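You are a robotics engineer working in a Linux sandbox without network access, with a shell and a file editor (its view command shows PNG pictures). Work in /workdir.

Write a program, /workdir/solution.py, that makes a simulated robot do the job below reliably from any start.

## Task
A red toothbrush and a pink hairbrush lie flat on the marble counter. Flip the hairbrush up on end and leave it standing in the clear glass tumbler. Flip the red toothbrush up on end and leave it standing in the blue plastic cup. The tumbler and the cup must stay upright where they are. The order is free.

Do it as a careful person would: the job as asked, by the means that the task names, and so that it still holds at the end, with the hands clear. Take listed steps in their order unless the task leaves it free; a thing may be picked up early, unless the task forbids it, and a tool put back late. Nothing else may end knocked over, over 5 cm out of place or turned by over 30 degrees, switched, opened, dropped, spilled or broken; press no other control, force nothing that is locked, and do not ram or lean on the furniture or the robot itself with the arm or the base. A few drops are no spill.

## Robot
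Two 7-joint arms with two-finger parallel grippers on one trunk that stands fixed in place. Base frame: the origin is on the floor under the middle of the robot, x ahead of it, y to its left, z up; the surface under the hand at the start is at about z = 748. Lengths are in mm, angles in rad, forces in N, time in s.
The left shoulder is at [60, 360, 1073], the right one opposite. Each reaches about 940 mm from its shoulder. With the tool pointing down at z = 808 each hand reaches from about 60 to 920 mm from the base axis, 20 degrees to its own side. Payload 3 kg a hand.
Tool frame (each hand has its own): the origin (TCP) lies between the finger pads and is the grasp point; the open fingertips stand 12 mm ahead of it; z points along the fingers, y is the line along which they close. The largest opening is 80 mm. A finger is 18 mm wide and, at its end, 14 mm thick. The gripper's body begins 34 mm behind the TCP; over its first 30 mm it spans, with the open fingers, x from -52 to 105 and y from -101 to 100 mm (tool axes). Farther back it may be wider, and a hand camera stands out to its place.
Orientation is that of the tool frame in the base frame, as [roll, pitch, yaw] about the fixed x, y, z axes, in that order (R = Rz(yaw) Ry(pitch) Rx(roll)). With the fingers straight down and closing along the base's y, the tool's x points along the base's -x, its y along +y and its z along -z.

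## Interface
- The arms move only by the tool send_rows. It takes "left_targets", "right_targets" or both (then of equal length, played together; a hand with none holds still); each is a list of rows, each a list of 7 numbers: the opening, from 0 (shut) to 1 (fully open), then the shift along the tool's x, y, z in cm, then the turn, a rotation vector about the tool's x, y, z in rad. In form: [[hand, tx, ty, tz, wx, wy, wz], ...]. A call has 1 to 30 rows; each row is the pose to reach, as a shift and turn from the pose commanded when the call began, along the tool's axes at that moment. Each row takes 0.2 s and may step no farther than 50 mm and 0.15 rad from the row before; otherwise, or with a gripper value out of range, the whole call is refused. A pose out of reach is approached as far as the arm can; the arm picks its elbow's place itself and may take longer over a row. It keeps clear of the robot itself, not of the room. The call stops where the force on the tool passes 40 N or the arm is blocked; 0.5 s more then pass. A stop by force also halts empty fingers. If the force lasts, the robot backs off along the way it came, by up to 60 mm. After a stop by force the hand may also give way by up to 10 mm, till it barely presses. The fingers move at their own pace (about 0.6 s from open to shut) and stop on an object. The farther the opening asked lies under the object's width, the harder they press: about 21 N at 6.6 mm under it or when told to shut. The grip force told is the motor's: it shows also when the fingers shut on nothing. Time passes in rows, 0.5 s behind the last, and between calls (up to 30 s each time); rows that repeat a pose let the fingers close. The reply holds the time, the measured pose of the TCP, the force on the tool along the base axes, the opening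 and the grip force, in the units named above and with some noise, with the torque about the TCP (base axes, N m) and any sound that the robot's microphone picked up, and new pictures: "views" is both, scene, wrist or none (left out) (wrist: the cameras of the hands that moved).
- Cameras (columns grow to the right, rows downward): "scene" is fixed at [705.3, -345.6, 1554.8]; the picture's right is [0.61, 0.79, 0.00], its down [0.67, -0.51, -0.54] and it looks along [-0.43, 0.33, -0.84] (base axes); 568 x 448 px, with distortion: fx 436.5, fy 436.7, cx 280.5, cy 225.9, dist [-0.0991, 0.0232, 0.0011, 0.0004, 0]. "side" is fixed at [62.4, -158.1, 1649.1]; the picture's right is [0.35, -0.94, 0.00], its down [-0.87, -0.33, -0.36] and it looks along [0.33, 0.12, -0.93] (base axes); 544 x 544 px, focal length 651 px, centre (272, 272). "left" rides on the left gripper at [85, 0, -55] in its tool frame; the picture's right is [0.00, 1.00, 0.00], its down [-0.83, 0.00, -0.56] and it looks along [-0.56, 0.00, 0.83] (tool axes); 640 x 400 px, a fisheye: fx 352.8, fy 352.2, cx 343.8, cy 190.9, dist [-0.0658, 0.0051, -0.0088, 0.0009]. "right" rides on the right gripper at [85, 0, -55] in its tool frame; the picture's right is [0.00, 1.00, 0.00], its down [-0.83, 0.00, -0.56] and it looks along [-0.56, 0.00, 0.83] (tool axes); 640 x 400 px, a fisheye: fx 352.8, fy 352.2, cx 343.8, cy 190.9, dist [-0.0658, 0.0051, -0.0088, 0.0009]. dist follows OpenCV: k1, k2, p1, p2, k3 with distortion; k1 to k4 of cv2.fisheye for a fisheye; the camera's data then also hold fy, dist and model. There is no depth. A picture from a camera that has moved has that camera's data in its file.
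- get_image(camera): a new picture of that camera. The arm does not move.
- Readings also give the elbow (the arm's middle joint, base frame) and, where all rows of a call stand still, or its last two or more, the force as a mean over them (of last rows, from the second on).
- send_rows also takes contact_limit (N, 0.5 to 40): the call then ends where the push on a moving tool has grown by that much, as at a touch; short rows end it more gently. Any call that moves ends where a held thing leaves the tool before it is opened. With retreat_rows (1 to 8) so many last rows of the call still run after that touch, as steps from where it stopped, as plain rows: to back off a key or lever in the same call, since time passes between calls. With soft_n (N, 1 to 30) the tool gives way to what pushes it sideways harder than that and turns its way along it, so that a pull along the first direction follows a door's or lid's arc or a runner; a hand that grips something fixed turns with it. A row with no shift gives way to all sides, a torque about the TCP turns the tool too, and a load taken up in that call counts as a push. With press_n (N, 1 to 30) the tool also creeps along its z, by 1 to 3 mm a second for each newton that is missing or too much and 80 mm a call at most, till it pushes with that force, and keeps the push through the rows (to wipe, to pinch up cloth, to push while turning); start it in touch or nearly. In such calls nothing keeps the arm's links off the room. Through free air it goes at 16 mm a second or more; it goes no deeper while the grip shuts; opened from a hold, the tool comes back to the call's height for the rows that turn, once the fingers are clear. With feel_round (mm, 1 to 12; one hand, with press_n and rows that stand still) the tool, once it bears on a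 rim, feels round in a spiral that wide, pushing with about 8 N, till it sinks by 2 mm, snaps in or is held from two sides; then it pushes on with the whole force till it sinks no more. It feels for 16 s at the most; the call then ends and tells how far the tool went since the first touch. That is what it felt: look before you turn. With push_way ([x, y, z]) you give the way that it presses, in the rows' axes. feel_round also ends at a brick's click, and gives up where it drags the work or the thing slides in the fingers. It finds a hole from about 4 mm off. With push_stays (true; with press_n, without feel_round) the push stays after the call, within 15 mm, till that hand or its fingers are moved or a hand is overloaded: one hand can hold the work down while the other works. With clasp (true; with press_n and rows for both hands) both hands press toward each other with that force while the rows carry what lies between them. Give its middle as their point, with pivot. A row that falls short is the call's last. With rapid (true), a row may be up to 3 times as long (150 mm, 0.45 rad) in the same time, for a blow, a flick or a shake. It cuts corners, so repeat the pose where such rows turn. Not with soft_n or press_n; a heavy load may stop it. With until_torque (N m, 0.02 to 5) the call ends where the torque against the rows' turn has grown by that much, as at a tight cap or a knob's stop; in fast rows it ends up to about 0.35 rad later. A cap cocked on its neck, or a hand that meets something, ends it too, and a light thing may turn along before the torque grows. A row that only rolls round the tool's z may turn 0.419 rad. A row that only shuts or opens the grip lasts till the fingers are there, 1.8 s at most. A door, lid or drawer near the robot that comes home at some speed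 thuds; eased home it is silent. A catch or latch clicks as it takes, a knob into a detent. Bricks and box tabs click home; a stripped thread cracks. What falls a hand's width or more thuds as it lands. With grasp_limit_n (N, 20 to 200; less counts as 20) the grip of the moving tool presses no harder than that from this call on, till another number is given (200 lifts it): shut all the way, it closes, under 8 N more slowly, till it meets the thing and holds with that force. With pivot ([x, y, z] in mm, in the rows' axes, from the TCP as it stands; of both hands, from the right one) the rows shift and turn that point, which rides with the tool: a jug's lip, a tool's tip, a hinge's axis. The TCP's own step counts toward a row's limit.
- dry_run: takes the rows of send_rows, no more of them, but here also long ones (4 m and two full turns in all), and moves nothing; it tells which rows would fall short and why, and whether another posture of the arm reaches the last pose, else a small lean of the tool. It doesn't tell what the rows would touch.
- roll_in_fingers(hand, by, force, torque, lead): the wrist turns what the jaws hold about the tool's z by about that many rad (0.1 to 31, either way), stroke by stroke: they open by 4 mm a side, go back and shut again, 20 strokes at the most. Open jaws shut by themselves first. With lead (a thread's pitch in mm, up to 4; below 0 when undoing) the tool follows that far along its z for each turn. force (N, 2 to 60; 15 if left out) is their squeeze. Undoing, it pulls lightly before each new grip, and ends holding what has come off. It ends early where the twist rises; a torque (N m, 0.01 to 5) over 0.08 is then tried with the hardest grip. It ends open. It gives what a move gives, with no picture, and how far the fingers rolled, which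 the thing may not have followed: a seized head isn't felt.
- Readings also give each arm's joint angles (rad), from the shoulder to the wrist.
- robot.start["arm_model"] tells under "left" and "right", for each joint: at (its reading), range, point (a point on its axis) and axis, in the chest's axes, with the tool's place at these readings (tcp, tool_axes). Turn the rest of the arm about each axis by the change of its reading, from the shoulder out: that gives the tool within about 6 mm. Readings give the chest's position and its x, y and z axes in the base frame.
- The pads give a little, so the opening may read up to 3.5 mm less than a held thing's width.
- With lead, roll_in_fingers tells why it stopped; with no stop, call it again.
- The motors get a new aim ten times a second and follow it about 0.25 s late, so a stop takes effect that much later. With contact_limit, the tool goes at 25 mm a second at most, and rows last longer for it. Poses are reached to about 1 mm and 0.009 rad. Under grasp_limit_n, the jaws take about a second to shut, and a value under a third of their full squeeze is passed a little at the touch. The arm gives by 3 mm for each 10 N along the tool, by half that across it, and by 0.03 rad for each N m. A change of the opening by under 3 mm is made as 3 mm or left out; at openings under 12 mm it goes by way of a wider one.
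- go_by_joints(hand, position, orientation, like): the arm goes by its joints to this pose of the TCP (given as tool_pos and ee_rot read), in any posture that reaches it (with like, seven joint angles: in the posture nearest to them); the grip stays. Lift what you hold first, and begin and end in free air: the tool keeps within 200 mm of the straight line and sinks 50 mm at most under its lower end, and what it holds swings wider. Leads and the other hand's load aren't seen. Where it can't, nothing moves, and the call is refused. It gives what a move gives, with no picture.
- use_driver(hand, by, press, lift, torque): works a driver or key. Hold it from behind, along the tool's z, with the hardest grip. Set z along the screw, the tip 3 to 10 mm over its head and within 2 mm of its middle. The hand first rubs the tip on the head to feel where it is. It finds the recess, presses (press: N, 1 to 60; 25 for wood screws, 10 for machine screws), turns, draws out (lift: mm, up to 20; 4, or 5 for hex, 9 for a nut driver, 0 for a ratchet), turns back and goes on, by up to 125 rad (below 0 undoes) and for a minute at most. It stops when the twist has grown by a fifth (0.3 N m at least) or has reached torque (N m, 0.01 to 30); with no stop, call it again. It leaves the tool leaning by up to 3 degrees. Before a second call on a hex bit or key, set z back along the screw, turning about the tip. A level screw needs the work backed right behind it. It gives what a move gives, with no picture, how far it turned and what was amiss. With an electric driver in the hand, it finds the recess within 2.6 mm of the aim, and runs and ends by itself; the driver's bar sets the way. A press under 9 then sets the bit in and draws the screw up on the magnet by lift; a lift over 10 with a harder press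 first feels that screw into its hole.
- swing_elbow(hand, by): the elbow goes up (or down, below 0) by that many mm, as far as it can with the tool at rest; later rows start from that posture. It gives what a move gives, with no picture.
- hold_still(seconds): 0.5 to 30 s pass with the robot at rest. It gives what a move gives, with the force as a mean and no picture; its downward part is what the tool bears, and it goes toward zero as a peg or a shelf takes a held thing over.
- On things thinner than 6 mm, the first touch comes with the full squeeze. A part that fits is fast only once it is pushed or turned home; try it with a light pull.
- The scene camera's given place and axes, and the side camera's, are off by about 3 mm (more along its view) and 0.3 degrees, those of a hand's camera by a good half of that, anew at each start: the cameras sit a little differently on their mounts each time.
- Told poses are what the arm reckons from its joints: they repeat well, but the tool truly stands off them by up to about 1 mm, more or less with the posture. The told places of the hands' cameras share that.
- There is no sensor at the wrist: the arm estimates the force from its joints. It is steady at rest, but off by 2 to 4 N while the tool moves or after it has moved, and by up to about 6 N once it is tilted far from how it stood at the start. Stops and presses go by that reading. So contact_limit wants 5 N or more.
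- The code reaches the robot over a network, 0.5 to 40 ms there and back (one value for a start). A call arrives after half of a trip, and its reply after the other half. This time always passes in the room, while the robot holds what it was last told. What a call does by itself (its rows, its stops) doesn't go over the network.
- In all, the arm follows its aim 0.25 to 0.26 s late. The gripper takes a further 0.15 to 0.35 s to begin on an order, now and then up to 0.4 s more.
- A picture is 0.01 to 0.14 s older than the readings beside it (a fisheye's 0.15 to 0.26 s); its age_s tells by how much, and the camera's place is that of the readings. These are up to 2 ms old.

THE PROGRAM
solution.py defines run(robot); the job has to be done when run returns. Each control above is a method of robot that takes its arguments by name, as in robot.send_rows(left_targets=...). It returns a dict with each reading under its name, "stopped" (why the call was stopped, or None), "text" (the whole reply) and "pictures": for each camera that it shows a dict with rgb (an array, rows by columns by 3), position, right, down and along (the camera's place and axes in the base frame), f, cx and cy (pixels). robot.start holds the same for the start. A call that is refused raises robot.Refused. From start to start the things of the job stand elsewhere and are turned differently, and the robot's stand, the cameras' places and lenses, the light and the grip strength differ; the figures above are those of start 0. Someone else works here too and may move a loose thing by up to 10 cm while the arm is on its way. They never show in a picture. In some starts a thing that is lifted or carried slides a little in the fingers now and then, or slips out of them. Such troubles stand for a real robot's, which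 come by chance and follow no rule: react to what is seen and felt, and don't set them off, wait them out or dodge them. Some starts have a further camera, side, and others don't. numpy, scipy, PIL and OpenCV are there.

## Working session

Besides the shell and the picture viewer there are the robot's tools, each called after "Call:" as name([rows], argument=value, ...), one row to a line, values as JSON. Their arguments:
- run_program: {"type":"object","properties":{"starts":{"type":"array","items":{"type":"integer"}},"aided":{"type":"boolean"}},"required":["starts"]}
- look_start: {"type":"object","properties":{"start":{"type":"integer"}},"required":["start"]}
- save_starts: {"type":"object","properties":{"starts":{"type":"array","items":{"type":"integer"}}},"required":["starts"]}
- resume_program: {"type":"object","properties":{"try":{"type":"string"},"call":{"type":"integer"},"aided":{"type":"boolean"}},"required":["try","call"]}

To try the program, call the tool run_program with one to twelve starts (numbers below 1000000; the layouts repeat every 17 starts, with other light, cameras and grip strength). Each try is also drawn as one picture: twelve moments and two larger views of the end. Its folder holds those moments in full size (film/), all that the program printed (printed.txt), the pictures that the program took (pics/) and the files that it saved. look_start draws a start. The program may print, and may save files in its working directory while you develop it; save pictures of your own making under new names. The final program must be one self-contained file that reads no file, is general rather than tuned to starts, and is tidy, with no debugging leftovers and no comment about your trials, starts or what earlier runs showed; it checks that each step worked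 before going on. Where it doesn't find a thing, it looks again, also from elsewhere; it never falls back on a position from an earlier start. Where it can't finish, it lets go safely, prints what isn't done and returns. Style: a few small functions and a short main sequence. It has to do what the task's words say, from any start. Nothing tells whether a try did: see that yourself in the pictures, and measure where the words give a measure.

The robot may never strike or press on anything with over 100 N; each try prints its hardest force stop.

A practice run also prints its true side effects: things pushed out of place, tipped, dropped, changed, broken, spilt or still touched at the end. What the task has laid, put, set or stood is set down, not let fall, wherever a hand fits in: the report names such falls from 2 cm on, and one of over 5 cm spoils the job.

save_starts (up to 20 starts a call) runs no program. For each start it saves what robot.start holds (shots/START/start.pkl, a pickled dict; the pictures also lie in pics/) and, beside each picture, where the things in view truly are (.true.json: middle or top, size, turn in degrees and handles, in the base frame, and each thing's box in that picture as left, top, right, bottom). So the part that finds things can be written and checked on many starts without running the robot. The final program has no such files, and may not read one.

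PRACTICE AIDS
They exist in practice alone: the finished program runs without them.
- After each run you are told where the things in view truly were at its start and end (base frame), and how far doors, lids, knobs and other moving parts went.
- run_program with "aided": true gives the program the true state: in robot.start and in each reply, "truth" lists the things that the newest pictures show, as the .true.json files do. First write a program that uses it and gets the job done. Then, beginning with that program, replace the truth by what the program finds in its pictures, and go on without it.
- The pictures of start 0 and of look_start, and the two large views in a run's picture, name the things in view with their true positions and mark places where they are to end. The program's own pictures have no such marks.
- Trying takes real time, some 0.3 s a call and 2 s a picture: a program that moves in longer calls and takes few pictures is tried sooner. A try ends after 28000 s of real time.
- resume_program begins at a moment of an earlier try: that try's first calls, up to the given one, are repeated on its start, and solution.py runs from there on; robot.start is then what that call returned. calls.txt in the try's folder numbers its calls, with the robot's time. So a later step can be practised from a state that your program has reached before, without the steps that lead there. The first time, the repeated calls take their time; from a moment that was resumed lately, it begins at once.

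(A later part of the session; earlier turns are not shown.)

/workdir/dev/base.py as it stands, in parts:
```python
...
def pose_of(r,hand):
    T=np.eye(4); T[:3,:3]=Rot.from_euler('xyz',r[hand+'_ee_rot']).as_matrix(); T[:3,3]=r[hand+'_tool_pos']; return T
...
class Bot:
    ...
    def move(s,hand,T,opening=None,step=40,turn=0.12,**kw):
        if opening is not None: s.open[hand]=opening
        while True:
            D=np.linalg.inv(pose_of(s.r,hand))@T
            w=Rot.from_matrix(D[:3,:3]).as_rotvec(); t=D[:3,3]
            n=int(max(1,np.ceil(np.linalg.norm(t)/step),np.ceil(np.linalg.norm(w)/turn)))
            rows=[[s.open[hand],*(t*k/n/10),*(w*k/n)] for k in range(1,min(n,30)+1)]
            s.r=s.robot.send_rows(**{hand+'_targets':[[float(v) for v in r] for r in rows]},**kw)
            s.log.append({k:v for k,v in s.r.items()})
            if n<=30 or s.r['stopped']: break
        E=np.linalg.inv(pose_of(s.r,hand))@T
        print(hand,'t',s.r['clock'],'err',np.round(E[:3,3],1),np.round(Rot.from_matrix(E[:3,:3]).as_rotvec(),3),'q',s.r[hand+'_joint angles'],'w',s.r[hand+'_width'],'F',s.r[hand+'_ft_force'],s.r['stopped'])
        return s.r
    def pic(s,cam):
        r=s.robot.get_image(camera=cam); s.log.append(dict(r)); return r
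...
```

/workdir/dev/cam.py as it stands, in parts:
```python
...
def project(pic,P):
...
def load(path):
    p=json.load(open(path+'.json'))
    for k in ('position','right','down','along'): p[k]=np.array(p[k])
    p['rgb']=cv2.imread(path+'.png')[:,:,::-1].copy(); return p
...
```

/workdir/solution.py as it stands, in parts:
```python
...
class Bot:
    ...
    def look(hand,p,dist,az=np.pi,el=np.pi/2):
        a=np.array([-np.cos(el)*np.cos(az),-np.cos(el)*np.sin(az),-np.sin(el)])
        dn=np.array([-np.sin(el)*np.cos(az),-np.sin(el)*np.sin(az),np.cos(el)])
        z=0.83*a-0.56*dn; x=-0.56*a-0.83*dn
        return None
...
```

View /workdir/pics/a.png

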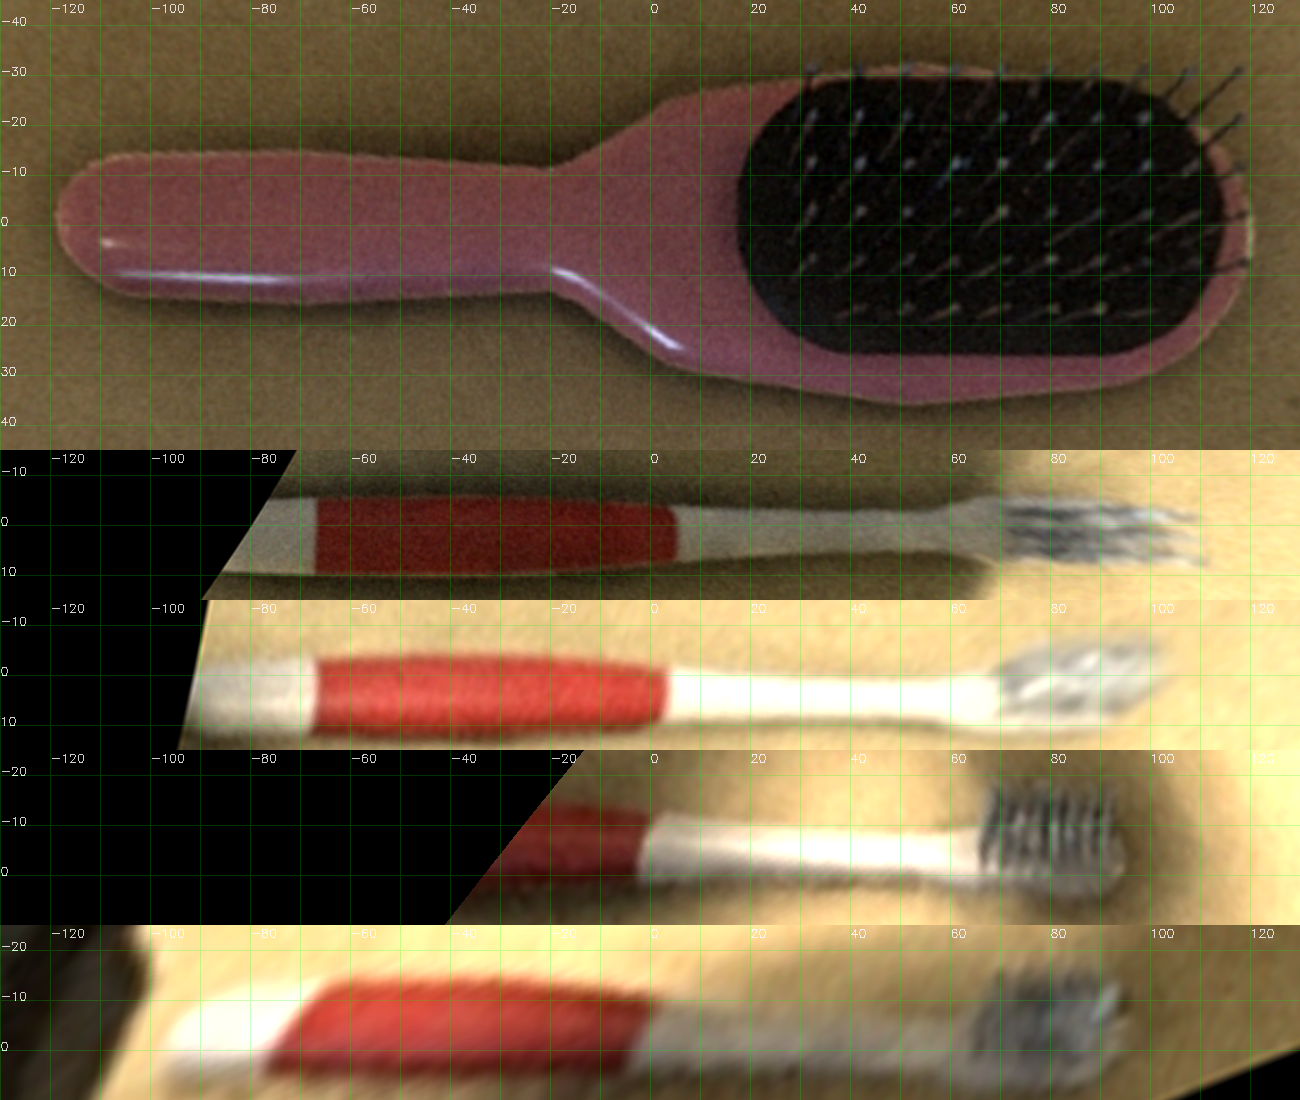

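View /workdir/pics/b.png

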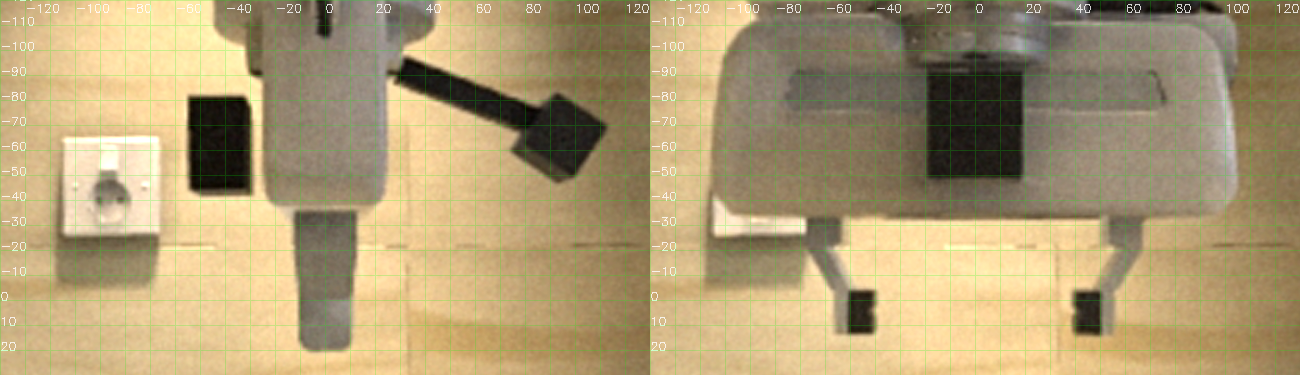

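```bash
cd /workdir; cat > dev/kin.py <<'EOF'
import numpy as np
from scipy.spatial.transform import Rotation as Rot
class Arm:
    def __init__(self, model, chest):
        self.at=np.array(model['at']); self.low,self.high=np.array(model['range']).T
        self.point=np.array(model['point'])+chest; self.axis=np.array(model['axis']); self.axis/=np.linalg.norm(self.axis,axis=1)[:,None]
        self.tool=np.eye(4); self.tool[:3,:3]=Rot.from_matrix(np.array(model['tool_axes']).T).as_matrix(); self.tool[:3,3]=np.array(model['tcp'])+chest
    def links(self,q):
        out=[np.tile(np.eye(4),(len(q),1,1))]
        for j in range(7):
            M=out[0].copy(); M[:,:3,:3]=Rot.from_rotvec(np.outer(q[:,j]-self.at[j],self.axis[j])).as_matrix()
            M[:,:3,3]=self.point[j]-M[:,:3,:3]@self.point[j]
            out.append(out[-1]@M)
        return np.stack(out,1)
    def fk(self,q): return self.links(np.atleast_2d(q))[:,7]@self.tool
    def solve(self,T,q,n=30):
        q=q.copy()
        for _ in range(n):
            L=self.links(q); now=L[:,7]@self.tool
            ax=np.einsum('njab,jb->nja',L[:,:7,:3,:3],self.axis); pt=np.einsum('njab,jb->nja',L[:,:7,:3,:3],self.point)+L[:,:7,:3,3]
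            J=np.concatenate([np.cross(ax,now[:,None,:3,3]-pt)/300,ax],2)
            e=np.c_[(T[:,:3,3]-now[:,:3,3])/300,Rot.from_matrix(T[:,:3,:3]@now[:,:3,:3].transpose(0,2,1)).as_rotvec()]
            dq=(J@np.linalg.solve(J.transpose(0,2,1)@J+1e-3*np.eye(6),e[...,None]))[...,0]
            q=np.clip(q+dq/np.maximum(1,np.abs(dq).max(1,keepdims=True)/0.4),self.low,self.high)
        return q,np.linalg.norm(e,axis=1)*300
EOF
python3 -c "
import sys,pickle; sys.path.insert(0,'dev')
from kin import *; from base import pose_of
np.set_printoptions(precision=2,suppress=True,linewidth=200)
s=pickle.load(open('shots/3/start.pkl','rb')); log=pickle.load(open('runs/002_start3/log.pkl','rb'))
A={h:Arm(s['arm_model'][h],np.array(s['chest position'])) for h in ('left','right')}
prev=s
for r in log:
  if 'left_tool_pos' not in r: print(r.keys()); continue
  for h in A:
    q0=np.array(prev[h+'_joint angles']); q1=np.array(r[h+'_joint angles'])
    if np.abs(q1-q0).max()<0.02: continue
    T0,T1=pose_of(prev,h),pose_of(r,h); D=np.linalg.inv(T0)@T1; w=Rot.from_matrix(D[:3,:3]).as_rotvec()
    q=q0[None]
    for k in np.linspace(0,1,20):
        M=np.eye(4); M[:3,:3]=Rot.from_rotvec(w*k).as_matrix(); M[:3,3]=D[:3,3]*k
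        q,e=A[h].solve((T0@M)[None],q,4)
    print(h,'fkerr',A[h].fk(q1)[0,:3,3]-T1[:3,3],'dq',q[0]-q1)
  prev=r
"
cat dev/base.py dev/kin.py > solution.py; cat >> solution.py <<'EOF'
def run(robot):
    np.set_printoptions(precision=2,suppress=True,linewidth=200)
    b=Bot(robot); s=robot.start
    A={h:Arm(s['arm_model'][h],np.array(s['chest position'])) for h in ('left','right')}
    def gj(h,q):
        q=np.array(q,float); T=A[h].fk(q)[0]; t0=b.r['clock']; q0=np.array(b.r[h+'_joint angles'])
        try:
            b.r=robot.go_by_joints(hand=h,position=T[:3,3].tolist(),orientation=Rot.from_matrix(T[:3,:3]).as_euler('xyz').tolist(),like=q.tolist())
            print(h,T[:3,3],'dt',round(b.r['clock']-t0,1),'max dq',np.abs(q-q0).max().round(2),'qerr',np.array(b.r[h+'_joint angles'])-q,'perr',pose_of(b.r,h)[:3,3]-T[:3,3],b.r['stopped'])
        except robot.Refused as e: print('refused',T[:3,3],e)
    gj('left',[0.0,-0.3,0.0,2.2,0,1.2,0]); print(b.r['text'])
    gj('left',[-0.6,-0.3,0.8,2.2,0.2,1.2,0])
    T=pose_of(b.r,'left'); b.move('left',T); T[2,3]-=100; b.move('left',T)
    gj('left',[0.021, 0.2, 0.023, 2.3, 1.745, 1.953, 0.337])
    T=pose_of(b.r,'left'); T[2,3]-=100; b.move('left',T);T[2,3]+=100; b.move('left',T)
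    gj('left',[0.021, 0.0, 0.023, 2.2, -1.5, 1.5, -2.5])
    T=pose_of(b.r,'left'); T[2,3]-=100; b.move('left',T);T[2,3]+=100; b.move('left',T)
    gj('left',[0.021, 0.0, 0.023, 2.2, 0, 1.0, 1.8])
    gj('left',[0.021, 0.0, 0.023, 2.2, 0, 1.0, -3.4])
    gj('left',[-1.0, -0.3, 0.023, 2.2, 0, 1.0, 0])
    gj('left',[1.0, -0.3, 0.023, 2.2, 0, 1.0, 0])
    gj('left',[1.3, 0.2, 0.023, 1.6, 0, 1.0, 0])
    gj('right',[0.0,-0.6,0.0,2.2,0,1.2,0])
    gj('right',[0.6,-0.3,0.0,2.2,0,1.2,0])
    b.pic('scene'); b.pic('side')
    pickle.dump(b.log,open('log.pkl','wb'))
EOF
```

```text
left fkerr [ 0.12 -0.19  0.37] dq [ 0.01  0.   -0.01 -0.   -0.    0.    0.  ]
left fkerr [ 0.01  0.31 -0.53] dq [-0. -0.  0. -0. -0.  0.  0.]
left fkerr [-0.31 -0.42 -0.42] dq [ 0.  0. -0. -0. -0.  0.  0.]
right fkerr [-0.57  0.56 -0.41] dq [-0.01 -0.    0.   -0.    0.    0.   -0.  ]
right fkerr [-0.36 -0.15 -0.51] dq [-0. -0.  0. -0. -0.  0.  0.]
right fkerr [0.19 0.27 0.26] dq [ 0.    0.   -0.    0.    0.01  0.   -0.  ]
right fkerr [-0.57  0.16 -0.27] dq [ 0.01  0.   -0.01 -0.   -0.01 -0.    0.  ]
right fkerr [-0.2   0.26 -0.02] dq [-0.01 -0.    0.01  0.    0.01 -0.   -0.  ]
right fkerr [0.22 0.4  0.33] dq [-0. -0.  0.  0.  0. -0. -0.]
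left fkerr [ 0.25 -0.36  0.17] dq [ 0.01 -0.   -0.01  0.   -0.    0.    0.  ]
left fkerr [-0.19 -0.63  0.16] dq [-0.  0. -0. -0. -0.  0.  0.]
left fkerr [0.22 0.45 0.97] dq [-0.  0.  0. -0.  0.  0.  0.]
left fkerr [ 0.87 -0.05  0.97] dq [ 0.  0. -0.  0. -0. -0.  0.]
left fkerr [-0.01 -0.09  0.36] dq [-0.05 -2.12  2.84  0.4  -0.36 -2.53 -0.77]
right fkerr [-0.36  1.21  0.18] dq [-0.01 -0.    0.    0.    0.   -0.   -0.  ]
dict_keys(['stopped', 'text', 'taken', 'truth', 'pictures'])
right fkerr [-0.05 -0.11  0.11] dq [-0.01  0.    0.01 -0.    0.    0.   -0.  ]
dict_keys(['stopped', 'text', 'taken', 'truth', 'pictures'])
right fkerr [-0.03 -0.39 -0.1 ] dq [-0.01 -0.    0.01 -0.    0.   -0.   -0.  ]
right fkerr [ 0.22 -0.42  0.1 ] dq [ 0.05  0.01 -0.04  0.   -0.01 -0.    0.01]
dict_keys(['stopped', 'text', 'taken', 'truth', 'pictures'])
```

Call:
run_program(starts=[3])

```text
start 3: the program ran to its end; ended at 43 s after 19 calls; force stops 0; side effects: none; picture: runs/003_start3/film.png
truly, at the start (base frame, mm): hairbrush middle [323.0, 138.0, 768.0], turned -78.0 degrees; tumbler top [463.0, 116.0, 760.0], turned 129.0 degrees; toothbrush middle [384.0, -161.0, 756.0], turned 26.0 degrees; beaker top [387.0, -355.0, 752.0], turned 45.0 degrees; plastic cup middle [387.0, -355.0, 798.0], turned 45.0 degrees; socket switch middle [670.0, -535.0, 1147.0], turned to -7.0 degrees (shut -7.0, open 7.0); tumbler middle [463.0, 116.0, 794.0], turned 129.0 degrees; blue cloth middle [659.0, -384.0, 749.0], its own corners [[512.0, -529.0, 749.0], [793.0, -531.0, 749.0], [801.0, -248.0, 749.0], [520.0, -245.0, 749.0]], 100% lying open; top vanity drawer middle [548.0, -233.0, 653.0], slid to 0.0 (shut 0.0, open 575.0); soap pump bottle pump middle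 [947.0, -10.0, 906.0], slid to -0.0 (shut 0.0, open 13.0); spray bottle trigger middle [883.0, -467.0, 973.0], turned to -0.0 degrees (shut 0.0, open 20.0)
truly, at the end (base frame, mm): hairbrush middle [323.0, 138.0, 768.0], turned -78.0 degrees; tumbler top [463.0, 116.0, 760.0], turned 129.0 degrees; toothbrush middle [384.0, -161.0, 756.0], turned 26.0 degrees; beaker top [387.0, -355.0, 752.0], turned 45.0 degrees; socket switch middle [670.0, -535.0, 1147.0], turned to -7.0 degrees (shut -7.0, open 7.0)
truly, parts that move: socket switch turns from -7 (shut) to 7 (open) degrees: -7 at the start, -7 to -7 on the way, -7 at the end; top vanity drawer slides from 0 (shut) to 575 (open) mm: 0 at the start, 0 to 0 on the way, 0 at the end; soap pump bottle pump slides from 0 (shut) to 13 (open) mm: -0 at the start, -0 to -0 on the way, -0 at the end; spray bottle trigger turns from 0 (shut) to 20 (open) degrees: -0 at the start, -0 to -0 on the way, -0 at the end; tap lever turns from 0 (shut) to 40 (open) degrees: -0 at the start, -0 to -0 on the way, -0 at the end; tap temperature dial turns from 0 (shut) to 90 (open) degrees: 0 at the start, 0 to 0 on the way, 0 at the end
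0.1
left_grip_force: 0.1
left_joint angles: [0.009, -0.304, -0.009, 2.203, 0.003, 1.197, 0.002]
left_elbow: [44.0, 361.1, 1399.0]
right_tool_pos: [451.3, -360.8, 999.2]
right_ee_rot: [-3.142, 0.0, 3.142]
right_ft_force: [-0.1, -0.3, -0.6]
right_moment: [0.03, -0.03, 0.0]
right_width: 80.1
right_grip_force: 0.1
right_joint angles: [-0.058, -0.38, 0.056, 2.669, 0.028, 0.852, -0.023]
right_elbow: [20.1, -352.7, 1396.9]
chest position: [-0.1, -0.1, 1072.9]
chest axes: [[1.0, 0.0002, -0.0001], [-0.0002, 1.0, 0.0002], [0.0001, -0.0002, 1.0]]
left [ 523.68  236.95 1103.59] dt 2.0 max dq 0.81 qerr [ 0.05  0.01 -0.04  0.   -0.01 -0.01  0.02] perr [-0.38 -0.25  0.21] None
left t 4.1 err [-0.  -0.1 -0.1] [-0. -0. -0.] q [-0.552, -0.291, 0.757, 2.204, 0.187, 1.194, 0.014] w 80.1 F [-2.3, -0.2, -1.5] None
left t 5.2 err [ 0.  -0.1 -0.4] [ 0. -0. -0.] q [-0.555, -0.141, 0.812, 2.36, 0.099, 0.92, 0.094] w 80.1 F [-1.2, -0.5, 0.1] None
left [ 523.3   118.47 1128.86] dt 2.9 max dq 1.65 qerr [-0.05  0.    0.05  0.   -0.   -0.01 -0.  ] perr [0.3  0.13 0.44] None
left t 9.2 err [-0.1 -0.9  0.4] [ 0. -0. -0.] q [0.009, 0.44, 0.028, 2.241, 1.662, 1.977, 0.141] w 80.1 F [-0.8, -0.9, -1.9] None
left t 10.4 err [-0.1  0.6 -0.6] [0. 0. 0.] q [-0.005, 0.199, 0.051, 2.3, 1.745, 1.946, 0.34] w 80.1 F [-0.8, -0.6, -1.9] None
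left [ 584.17  536.95 1157.95] dt 5.0 max dq 3.24 qerr [-0.01  0.    0.01  0.   -0.   -0.    0.01] perr [ 0.03 -0.15 -0.35] None
left t 16.5 err [1.4 1.  0.7] [ 0.    0.   -0.01] q [0.01, 0.162, 0.033, 2.239, -1.52, 1.491, -2.297] w 80.1 F [-4.1, -1.7, 0.2] None
left t 17.7 err [-0.7 -1.  -0.6] [ 0.  0. -0.] q [0.012, 0.002, 0.031, 2.199, -1.501, 1.497, -2.494] w 80.1 F [-2.1, -0.9, -1.5] None
left [ 576.69  337.27 1017.91] dt 6.4 max dq 4.29 qerr [-0.01  0.    0.01 -0.    0.    0.   -0.  ] perr [ 0.41  0.23 -0.31] None
left [ 576.7   337.28 1017.91] dt 7.7 max dq 5.2 qerr [-0.   -0.    0.01  0.   -0.   -0.   -0.  ] perr [-0.    0.32  0.19] None
left [ 345.68  783.04 1173.19] dt 5.3 max dq 3.4 qerr [ 0.02  0.   -0.02  0.   -0.01 -0.    0.01] perr [-0.18  0.06 -0.39] None
left [ 325.55  -75.77 1173.19] dt 3.9 max dq 1.98 qerr [-0.05 -0.    0.05  0.    0.02 -0.   -0.01] perr [-0.55 -0.23 -0.09] None
refused [ 229.55 -307.22 1193.84] it found no way there; nothing moved
right [ 488.08 -359.9  1286.04] dt 1.5 max dq 0.47 qerr [-0.01  0.    0.01 -0.    0.    0.   -0.  ] perr [-0.18 -0.3   0.76] None
refused [ 449.49  -93.36 1149.99] it found no way there; nothing moved
```

```bash
mkdir -p /workdir/parts; cd /workdir; cat > parts/a_head.py <<'EOF'
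"""Stand the toothbrush in the plastic cup and the hairbrush in the tumbler.

Lengths are in mm, angles in rad, poses are 4x4 matrices in the base frame. A brush's own frame
has its origin at the end of the handle, x toward the head and z toward the bristles.
"""
from dataclasses import dataclass
from itertools import product

import cv2
import numpy as np
from scipy.spatial.distance import cdist
from scipy.spatial.transform import Rotation

COUNTER = 748.0
UP = np.array([0.0, 0.0, 1.0])
OTHER = {"left": "right", "right": "left"}
FULL_OPENING = 80.0
MIN_GAP = 5.0


@dataclass(frozen=True, eq=False)
class Cup:
    name: str
    rim: float          # outer radius at the top
    foot: float         # outer radius at the bottom
    height: float
    floor: float        # height of the inside of the bottom


@dataclass(frozen=True, eq=False)
class Brush:
    name: str
    cup: Cup
    outline: tuple      # rows of x, half width, half thickness
    bristles: tuple     # rows of x, y, z, radius
    rest: float         # height of the axis when it lies flat
    holds: tuple        # where to hold it for standing it up
    handles: tuple      # where else it can be held to shift it
    tilts: tuple        # leans of the hand toward the head, in degrees
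    opening: float
    tip_gap: float      # between the fingertips and the counter
    heel: float         # how far off the cup's middle the handle's end is set
    lean: float         # lean from upright at which it is let go, in degrees

    @property
    def length(self):
        return self.outline[-1][0]

    def half_size(self, x):
        stations, widths, heights = np.transpose(self.outline)
        return np.interp(x, stations, widths), np.interp(x, stations, heights)

    def balls(self):
        """Spheres (x, y, z, radius) that cover the brush."""
        rows = list(self.bristles)
        for x in np.linspace(8, self.length - 8, 13):
            width, height = self.half_size(x)
            rows += [(x, y, 0, height + 2) for y in {-max(width - height - 2, 0), max(width - height - 2, 0)}]
        return np.array(rows, float)


TUMBLER = Cup("tumbler", rim=39.5, foot=35.0, height=92.0, floor=12.0)
BEAKER = Cup("plastic cup", rim=36.5, foot=28.0, height=100.0, floor=4.0)
TOOTHBRUSH = Brush(
    "toothbrush", BEAKER,
    outline=((0, 4, 4), (8, 6.5, 5.5), (55, 7.5, 6), (96, 5.5, 5), (150, 3.8, 3.5), (162, 6, 3), (190, 5, 3)),
    bristles=((168, 0, 7, 8), (182, 0, 7, 8)),
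    rest=5.0, holds=(138, 128, 146), handles=(85, 55, 25), tilts=(10, 0, 20),
    opening=34.0, tip_gap=1.0, heel=15.0, lean=23.0)
HAIRBRUSH = Brush(
    "hairbrush", TUMBLER,
    outline=((0, 4, 4), (4, 10, 7), (12, 13.5, 9), (50, 14.5, 9), (98, 12, 8), (122, 27, 8), (168, 34, 8),
             (210, 30, 8), (226, 19, 8), (234, 4, 6)),
    bristles=tuple((x, y, 18, 17) for x in (155, 182, 209) for y in (-11, 11)),
    rest=9.0, holds=(138, 150), handles=(85, 55), tilts=(0, 8, -8),
    opening=80.0, tip_gap=3.0, heel=16.0, lean=26.0)
BRUSHES, CUPS = (TOOTHBRUSH, HAIRBRUSH), (BEAKER, TUMBLER)


class Setback(Exception):
    """A step did not work; the job goes on with a new look."""


# ---------------------------------------------------------------- geometry

def unit(v):
    return v / np.maximum(np.linalg.norm(v, axis=-1, keepdims=True), 1e-9)


def heading(angle):
    return np.stack([np.cos(angle), np.sin(angle), np.zeros_like(angle)], -1)


def frame(origin, x, z):
    """Poses from an origin and two square unit axes; all three may be arrays of them."""
    origin, x, z = np.broadcast_arrays(origin, x, z)
    pose = np.zeros(origin.shape[:-1] + (4, 4))
    pose[..., :3, :] = np.stack([x, np.cross(z, x), z, origin], -1)
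    pose[..., 3, 3] = 1
    return pose


def motion(shift=(0, 0, 0), turn=(0, 0, 0)):
    """Poses from a shift and a rotation vector, or from arrays of them."""
    axes = Rotation.from_rotvec(turn).as_matrix()
    return frame(np.asarray(shift, float), axes[..., 0], axes[..., 2])


def raised(pose, height):
    return motion(height * UP) @ pose


def carried(poses, points):
    """The points (m, 3) as each of the poses places them."""
    return points @ np.swapaxes(poses[..., :3, :3], -1, -2) + poses[..., None, :3, 3]


def placed(poses, balls):
    """The spheres (m, 4) as each of the poses places them."""
    centres = carried(poses, balls[:, :3])
    return np.concatenate([centres, np.broadcast_to(balls[:, 3:], centres.shape[:-1] + (1,))], -1)


def step_between(a, b):
    """Shift and rotation vector that lead from pose a to pose b, in a's axes."""
    change = np.linalg.inv(a) @ b
    return change[..., :3, 3], Rotation.from_matrix(change[..., :3, :3]).as_rotvec()


def blend(a, b, share):
    shift, turn = step_between(a, b)
    return a @ motion(shift * share, turn * share)


def ball_gap(balls, others):
    """Least gap from each set of spheres (n, m, 4) to the other spheres (k, 4)."""
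    flat = balls.reshape(-1, 4)
    gaps = (cdist(flat[:, :3], others[:, :3]) - others[:, 3]).min(1) - flat[:, 3]
    return gaps.reshape(balls.shape[:-1]).min(-1)


EOF
cat > parts/b_robot.py <<'EOF'
# ---------------------------------------------------------------- the robot

CAMERA = frame(np.array([85.0, 0, -55]), np.array([0.0, 1, 0]), unit(np.array([-0.56, 0, 0.83])))
MAST = np.array([(-120, 0, z, 45) for z in range(780, 1700, 70)], float)
NOTHING = np.zeros((0, 4))


def hand_balls(opening):
    """Spheres that cover the gripper, in the tool frame."""
    rows = [(x, y, -43, 9) for x in (-10, 10) for y in np.linspace(-93, 93, 13)]
    rows += [(0, y, z, 21) for y in np.linspace(-81, 81, 7) for z in (-62, -86)]
    rows += [(-41, y, z, 15) for y in (-6, 6) for z in (-53, -68)]
    rows += [(89, 0, -65, 22), (62, 0, -79, 10), (40, 0, -87, 10), (0, 0, -105, 38), (0, 0, -140, 52)]
    for side in (-1, 1):
        rows += [(0, side * y, -112, 18) for y in (55, 85)]
        rows += [(0, side * (opening / 2 + y), z, r) for y, z, r in ((7, 3, 10), (14, -11, 10), (19, -26, 12))]
    return np.array(rows, float)


class Arm:
    """Kinematics and shape of one arm; postures come in arrays (n, 7)."""

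    def __init__(self, model, chest):
        self.at = np.array(model["at"])
        self.low, self.high = np.transpose(model["range"])
        self.points = np.array(model["point"]) + chest
        self.axes = unit(np.array(model["axis"]))
        x, _, z = unit(np.array(model["tool_axes"]))
        self.tool = frame(np.array(model["tcp"]) + chest, unit(x - z * (x @ z)), z)
        _, shoulder, upper, elbow, wrist, _, flange = self.points
        back = self.axes[4] * np.sign(self.axes[4] @ (elbow - wrist))
        self.column = np.array([(*shoulder[:2], z, r) for z, r in ((790, 105), (880, 75), (970, 75), (1073, 100))])
        self.shape = [(link, np.array([(*centre, radius) for centre, radius in balls])) for link, balls in (
            (2, [(shoulder + (upper - shoulder) * share, 75) for share in (0.35, 0.65)]),
            (3, [(upper, 70), (elbow + 50 * self.axes[3], 68), (elbow - 50 * self.axes[3], 68)]),
            (5, [(wrist + back * far, 70) for far in (384, 300, 220)]
             + [(wrist + back * far + self.axes[5] * aside, radius)
                for far, aside, radius in ((150, 60, 52), (80, 80, 50), (0, 75, 66))]),
            (6, [(wrist, 66), (flange, 64), (flange - 40 * z, 58), (flange + 35 * z, 56)]))]
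        side = np.sign(shoulder[1])
        self.parked = self.ready = np.array([0, -0.8, 0, 2.4, 0, 1.3, 0.0])
        self.seeds = np.array([(swing, 0.1, -swing, 2.2, roll, 1.4, turn)
                               for swing, roll, turn in product((-0.7, 0, 0.7), (-1.4, 0, 1.4), (-2.4, -0.8, 0.8))])

    def links(self, postures):
        """How far each link, the base first, is moved from where the model has it."""
        moves = [np.tile(np.eye(4), (len(postures), 1, 1))]
        for angle, axis, point in zip((postures - self.at).T, self.axes, self.points):
            turn = motion(turn=np.outer(angle, axis))
            turn[:, :3, 3] = point - turn[:, :3, :3] @ point
            moves.append(moves[-1] @ turn)
        return np.stack(moves, 1)

    def tool_poses(self, postures):
        return self.links(postures)[:, 7] @ self.tool

    def balls(self, postures, hand):
        """Spheres that cover the moving links, and last the hand's, in each posture."""
        links = self.links(postures)
        parts = [placed(links[:, link], balls) for link, balls in self.shape]
        return np.concatenate(parts + [placed(links[:, 7] @ self.tool, hand)], 1)

    def solve(self, poses, postures, rounds):
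        """The postures for these tool poses that least joint motion leads to, and which got there."""
        for _ in range(rounds):
            links = self.links(postures)
            tools, turns = links[:, 7] @ self.tool, links[:, :7, :3, :3]
            axes = np.einsum("njab,jb->nja", turns, self.axes)
            points = np.einsum("njab,jb->nja", turns, self.points) + links[:, :7, :3, 3]
            jacobian = np.concatenate([np.cross(axes, tools[:, None, :3, 3] - points) / 300, axes], 2)
            twist = Rotation.from_matrix(poses[..., :3, :3] @ np.swapaxes(tools[:, :3, :3], 1, 2)).as_rotvec()
            error = np.c_[(poses[..., :3, 3] - tools[:, :3, 3]) / 300, twist]
            square = np.swapaxes(jacobian, 1, 2) @ jacobian + 1e-3 * np.eye(6)
            step = (jacobian @ np.linalg.solve(square, error[..., None]))[..., 0]
            step /= np.maximum(1, np.abs(step).max(1, keepdims=True) / 0.5)
            postures = np.clip(postures + step, self.low + 0.08, self.high - 0.08)
        return postures, np.linalg.norm(error, axis=1) < 0.005


class Room:
    """What a moving arm has to keep clear of."""

    def __init__(self, places, without=(), extra=NOTHING):
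        spots = np.vstack([carried(pose, np.array([[0, 0, 0], [getattr(thing, "length", 0), 0, 0]]))
                           for thing, pose in places.items()] + [(0, 0, 0)])
        self.right_limit = min(-520.0, spots[:, 1].min() - 45)
        self.far_limit = max(740.0, spots[:, 0].max() + 120)
        here = {thing: pose for thing, pose in places.items() if thing not in without}
        self.cups = [(cup, here[cup][:2, 3]) for cup in CUPS if cup in here]
        self.balls = np.vstack([MAST, extra] + [placed(here[b], b.balls()) for b in BRUSHES if b in here])

    def gap(self, balls):
        """Least gap between each set of spheres (n, m, 4) and the room."""
        x, y, z, radius = np.moveaxis(balls, -1, 0)
        gaps = [z - COUNTER + 12, y - self.right_limit, self.far_limit - x]
        for cup, middle in self.cups:
            out, over = np.hypot(x - middle[0], y - middle[1]) - cup.rim, z - COUNTER - cup.height
            gaps.append(np.hypot(np.maximum(out, 0), np.maximum(over, 0)) + np.minimum(np.maximum(out, over), 0))
        return np.minimum((np.min(gaps, 0) - radius).min(-1), ball_gap(balls, self.balls))

    def arm_gap(self, arm, postures, hand):
        """Least gap of the arm, in each posture, to the room and to its own column."""
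        balls = arm.balls(postures, hand)
        return np.minimum(self.gap(balls), ball_gap(balls[:, 8:], arm.column) - 10)


class Rig:
    """The robot with its latest readings."""

    def __init__(self, robot):
        self.robot, self.now = robot, robot.start
        chest = np.array(robot.start["chest position"])
        self.arms = {hand: Arm(robot.start["arm_model"][hand], chest) for hand in OTHER}
        self.opening = {hand: FULL_OPENING for hand in OTHER}

    def pose(self, hand):
        axes = Rotation.from_euler("xyz", self.now[hand + "_ee_rot"]).as_matrix()
        return frame(np.array(self.now[hand + "_tool_pos"]), axes[:, 0], axes[:, 2])

    def posture(self, hand):
        return np.array(self.now[hand + "_joint angles"])

    def width(self, hand):
        return self.now[hand + "_width"]

    def body(self, hand, postures=None, pad=0.0):
        """Spheres (k, 4) that cover an arm as it stands, or in all of the given postures."""
        arm = self.arms[hand]
        postures = self.posture(hand) if postures is None else postures
        moving = arm.balls(np.atleast_2d(postures), hand_balls(self.width(hand))).reshape(-1, 4)
        return np.vstack([arm.column, moving]) + (0, 0, 0, pad)

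    def send(self, hand, rows, **options):
        share = self.opening[hand] / FULL_OPENING
        self.now = self.robot.send_rows(**{hand + "_targets": [[share, *map(float, row)] for row in rows]}, **options)
        return not self.now["stopped"]

    def grip(self, hand, opening):
        self.opening[hand] = opening
        self.send(hand, np.zeros((5, 6)))

    def slide(self, hand, pose, step=25.0, **options):
        """Move the tool straight to a pose; tell whether it got there unhindered."""
        shift, turn = step_between(self.pose(hand), pose)
        count = int(np.clip(np.ceil(max(np.linalg.norm(shift) / step, np.linalg.norm(turn) / 0.08)), 1, 29))
        shares = np.r_[np.arange(1, count + 1) / count, 1]
        free = self.send(hand, np.outer(shares, np.r_[shift / 10, turn]), **options)
        shift, turn = step_between(self.pose(hand), pose)
        return free and np.linalg.norm(shift) < 5 and np.linalg.norm(turn) < 0.05

    def swing(self, hand, route):
        """Move the arm by its joints through the postures of a route."""
        for posture, pose in zip(route, self.arms[hand].tool_poses(np.array(route))):
            if np.abs(posture - self.posture(hand)).max() < 0.06:
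                continue
            try:
                self.now = self.robot.go_by_joints(
                    hand=hand, position=pose[:3, 3].tolist(), like=posture.tolist(),
                    orientation=Rotation.from_matrix(pose[:3, :3]).as_euler("xyz").tolist())
            except self.robot.Refused as refusal:
                raise Setback(f"the {hand} arm was refused its way: {refusal}")
            if self.now["stopped"]:
                raise Setback(f"the {hand} arm was stopped: {self.now['stopped']}")


EOF
python3 - <<'EOF'
import sys,pickle,cv2,numpy as np
sys.path.insert(0,'/workdir/dev')
from cam import *
exec(open('/workdir/parts/a_head.py').read()+open('/workdir/parts/b_robot.py').read())
class R: pass
ims=[]
for i,c in ((1,'scene'),(2,'scene'),(7,'scene'),(8,'scene'),(5,'side'),(2,'side')):
    R.start=pickle.load(open(f'/workdir/shots/{i}/start.pkl','rb')); rig=Rig(R)
    p=R.start['pictures'][c]; im=np.clip(p['rgb'][:,:,::-1]*1.5,0,255).astype(np.uint8).copy()
    for B,col in ((rig.body('left'),(0,255,0)),(rig.body('right'),(0,255,255)),(MAST,(255,0,0))):
        u,v,ok=project(p,B[:,:3]); d=(B[:,:3]-p['position'])@p['along']
        for a,b,o,dd,r in zip(u,v,ok,d,B[:,3]):
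            if o: cv2.circle(im,(int(a),int(b)),int(r*p['f']/dd),col,1)
    ims.append(cv2.resize(im,(568,448)))
cv2.imwrite('/workdir/pics/a.png',np.vstack([np.hstack(ims[:3]),np.hstack(ims[3:])]))
for h in rig.arms: print(np.round(rig.arms[h].tool_poses(rig.arms[h].parked[None]),2))
EOF
```

```text
[[[-9.70000e-01  0.00000e+00  2.40000e-01  4.11930e+02]
  [ 0.00000e+00  1.00000e+00 -0.00000e+00  3.60170e+02]
  [-2.40000e-01 -0.00000e+00 -9.70000e-01  1.24369e+03]
  [ 0.00000e+00  0.00000e+00  0.00000e+00  1.00000e+00]]]
[[[-9.70000e-01  0.00000e+00  2.40000e-01  4.11910e+02]
  [ 0.00000e+00  1.00000e+00 -0.00000e+00 -3.59810e+02]
  [-2.40000e-01 -0.00000e+00 -9.70000e-01  1.24364e+03]
  [ 0.00000e+00  0.00000e+00  0.00000e+00  1.00000e+00]]]
```

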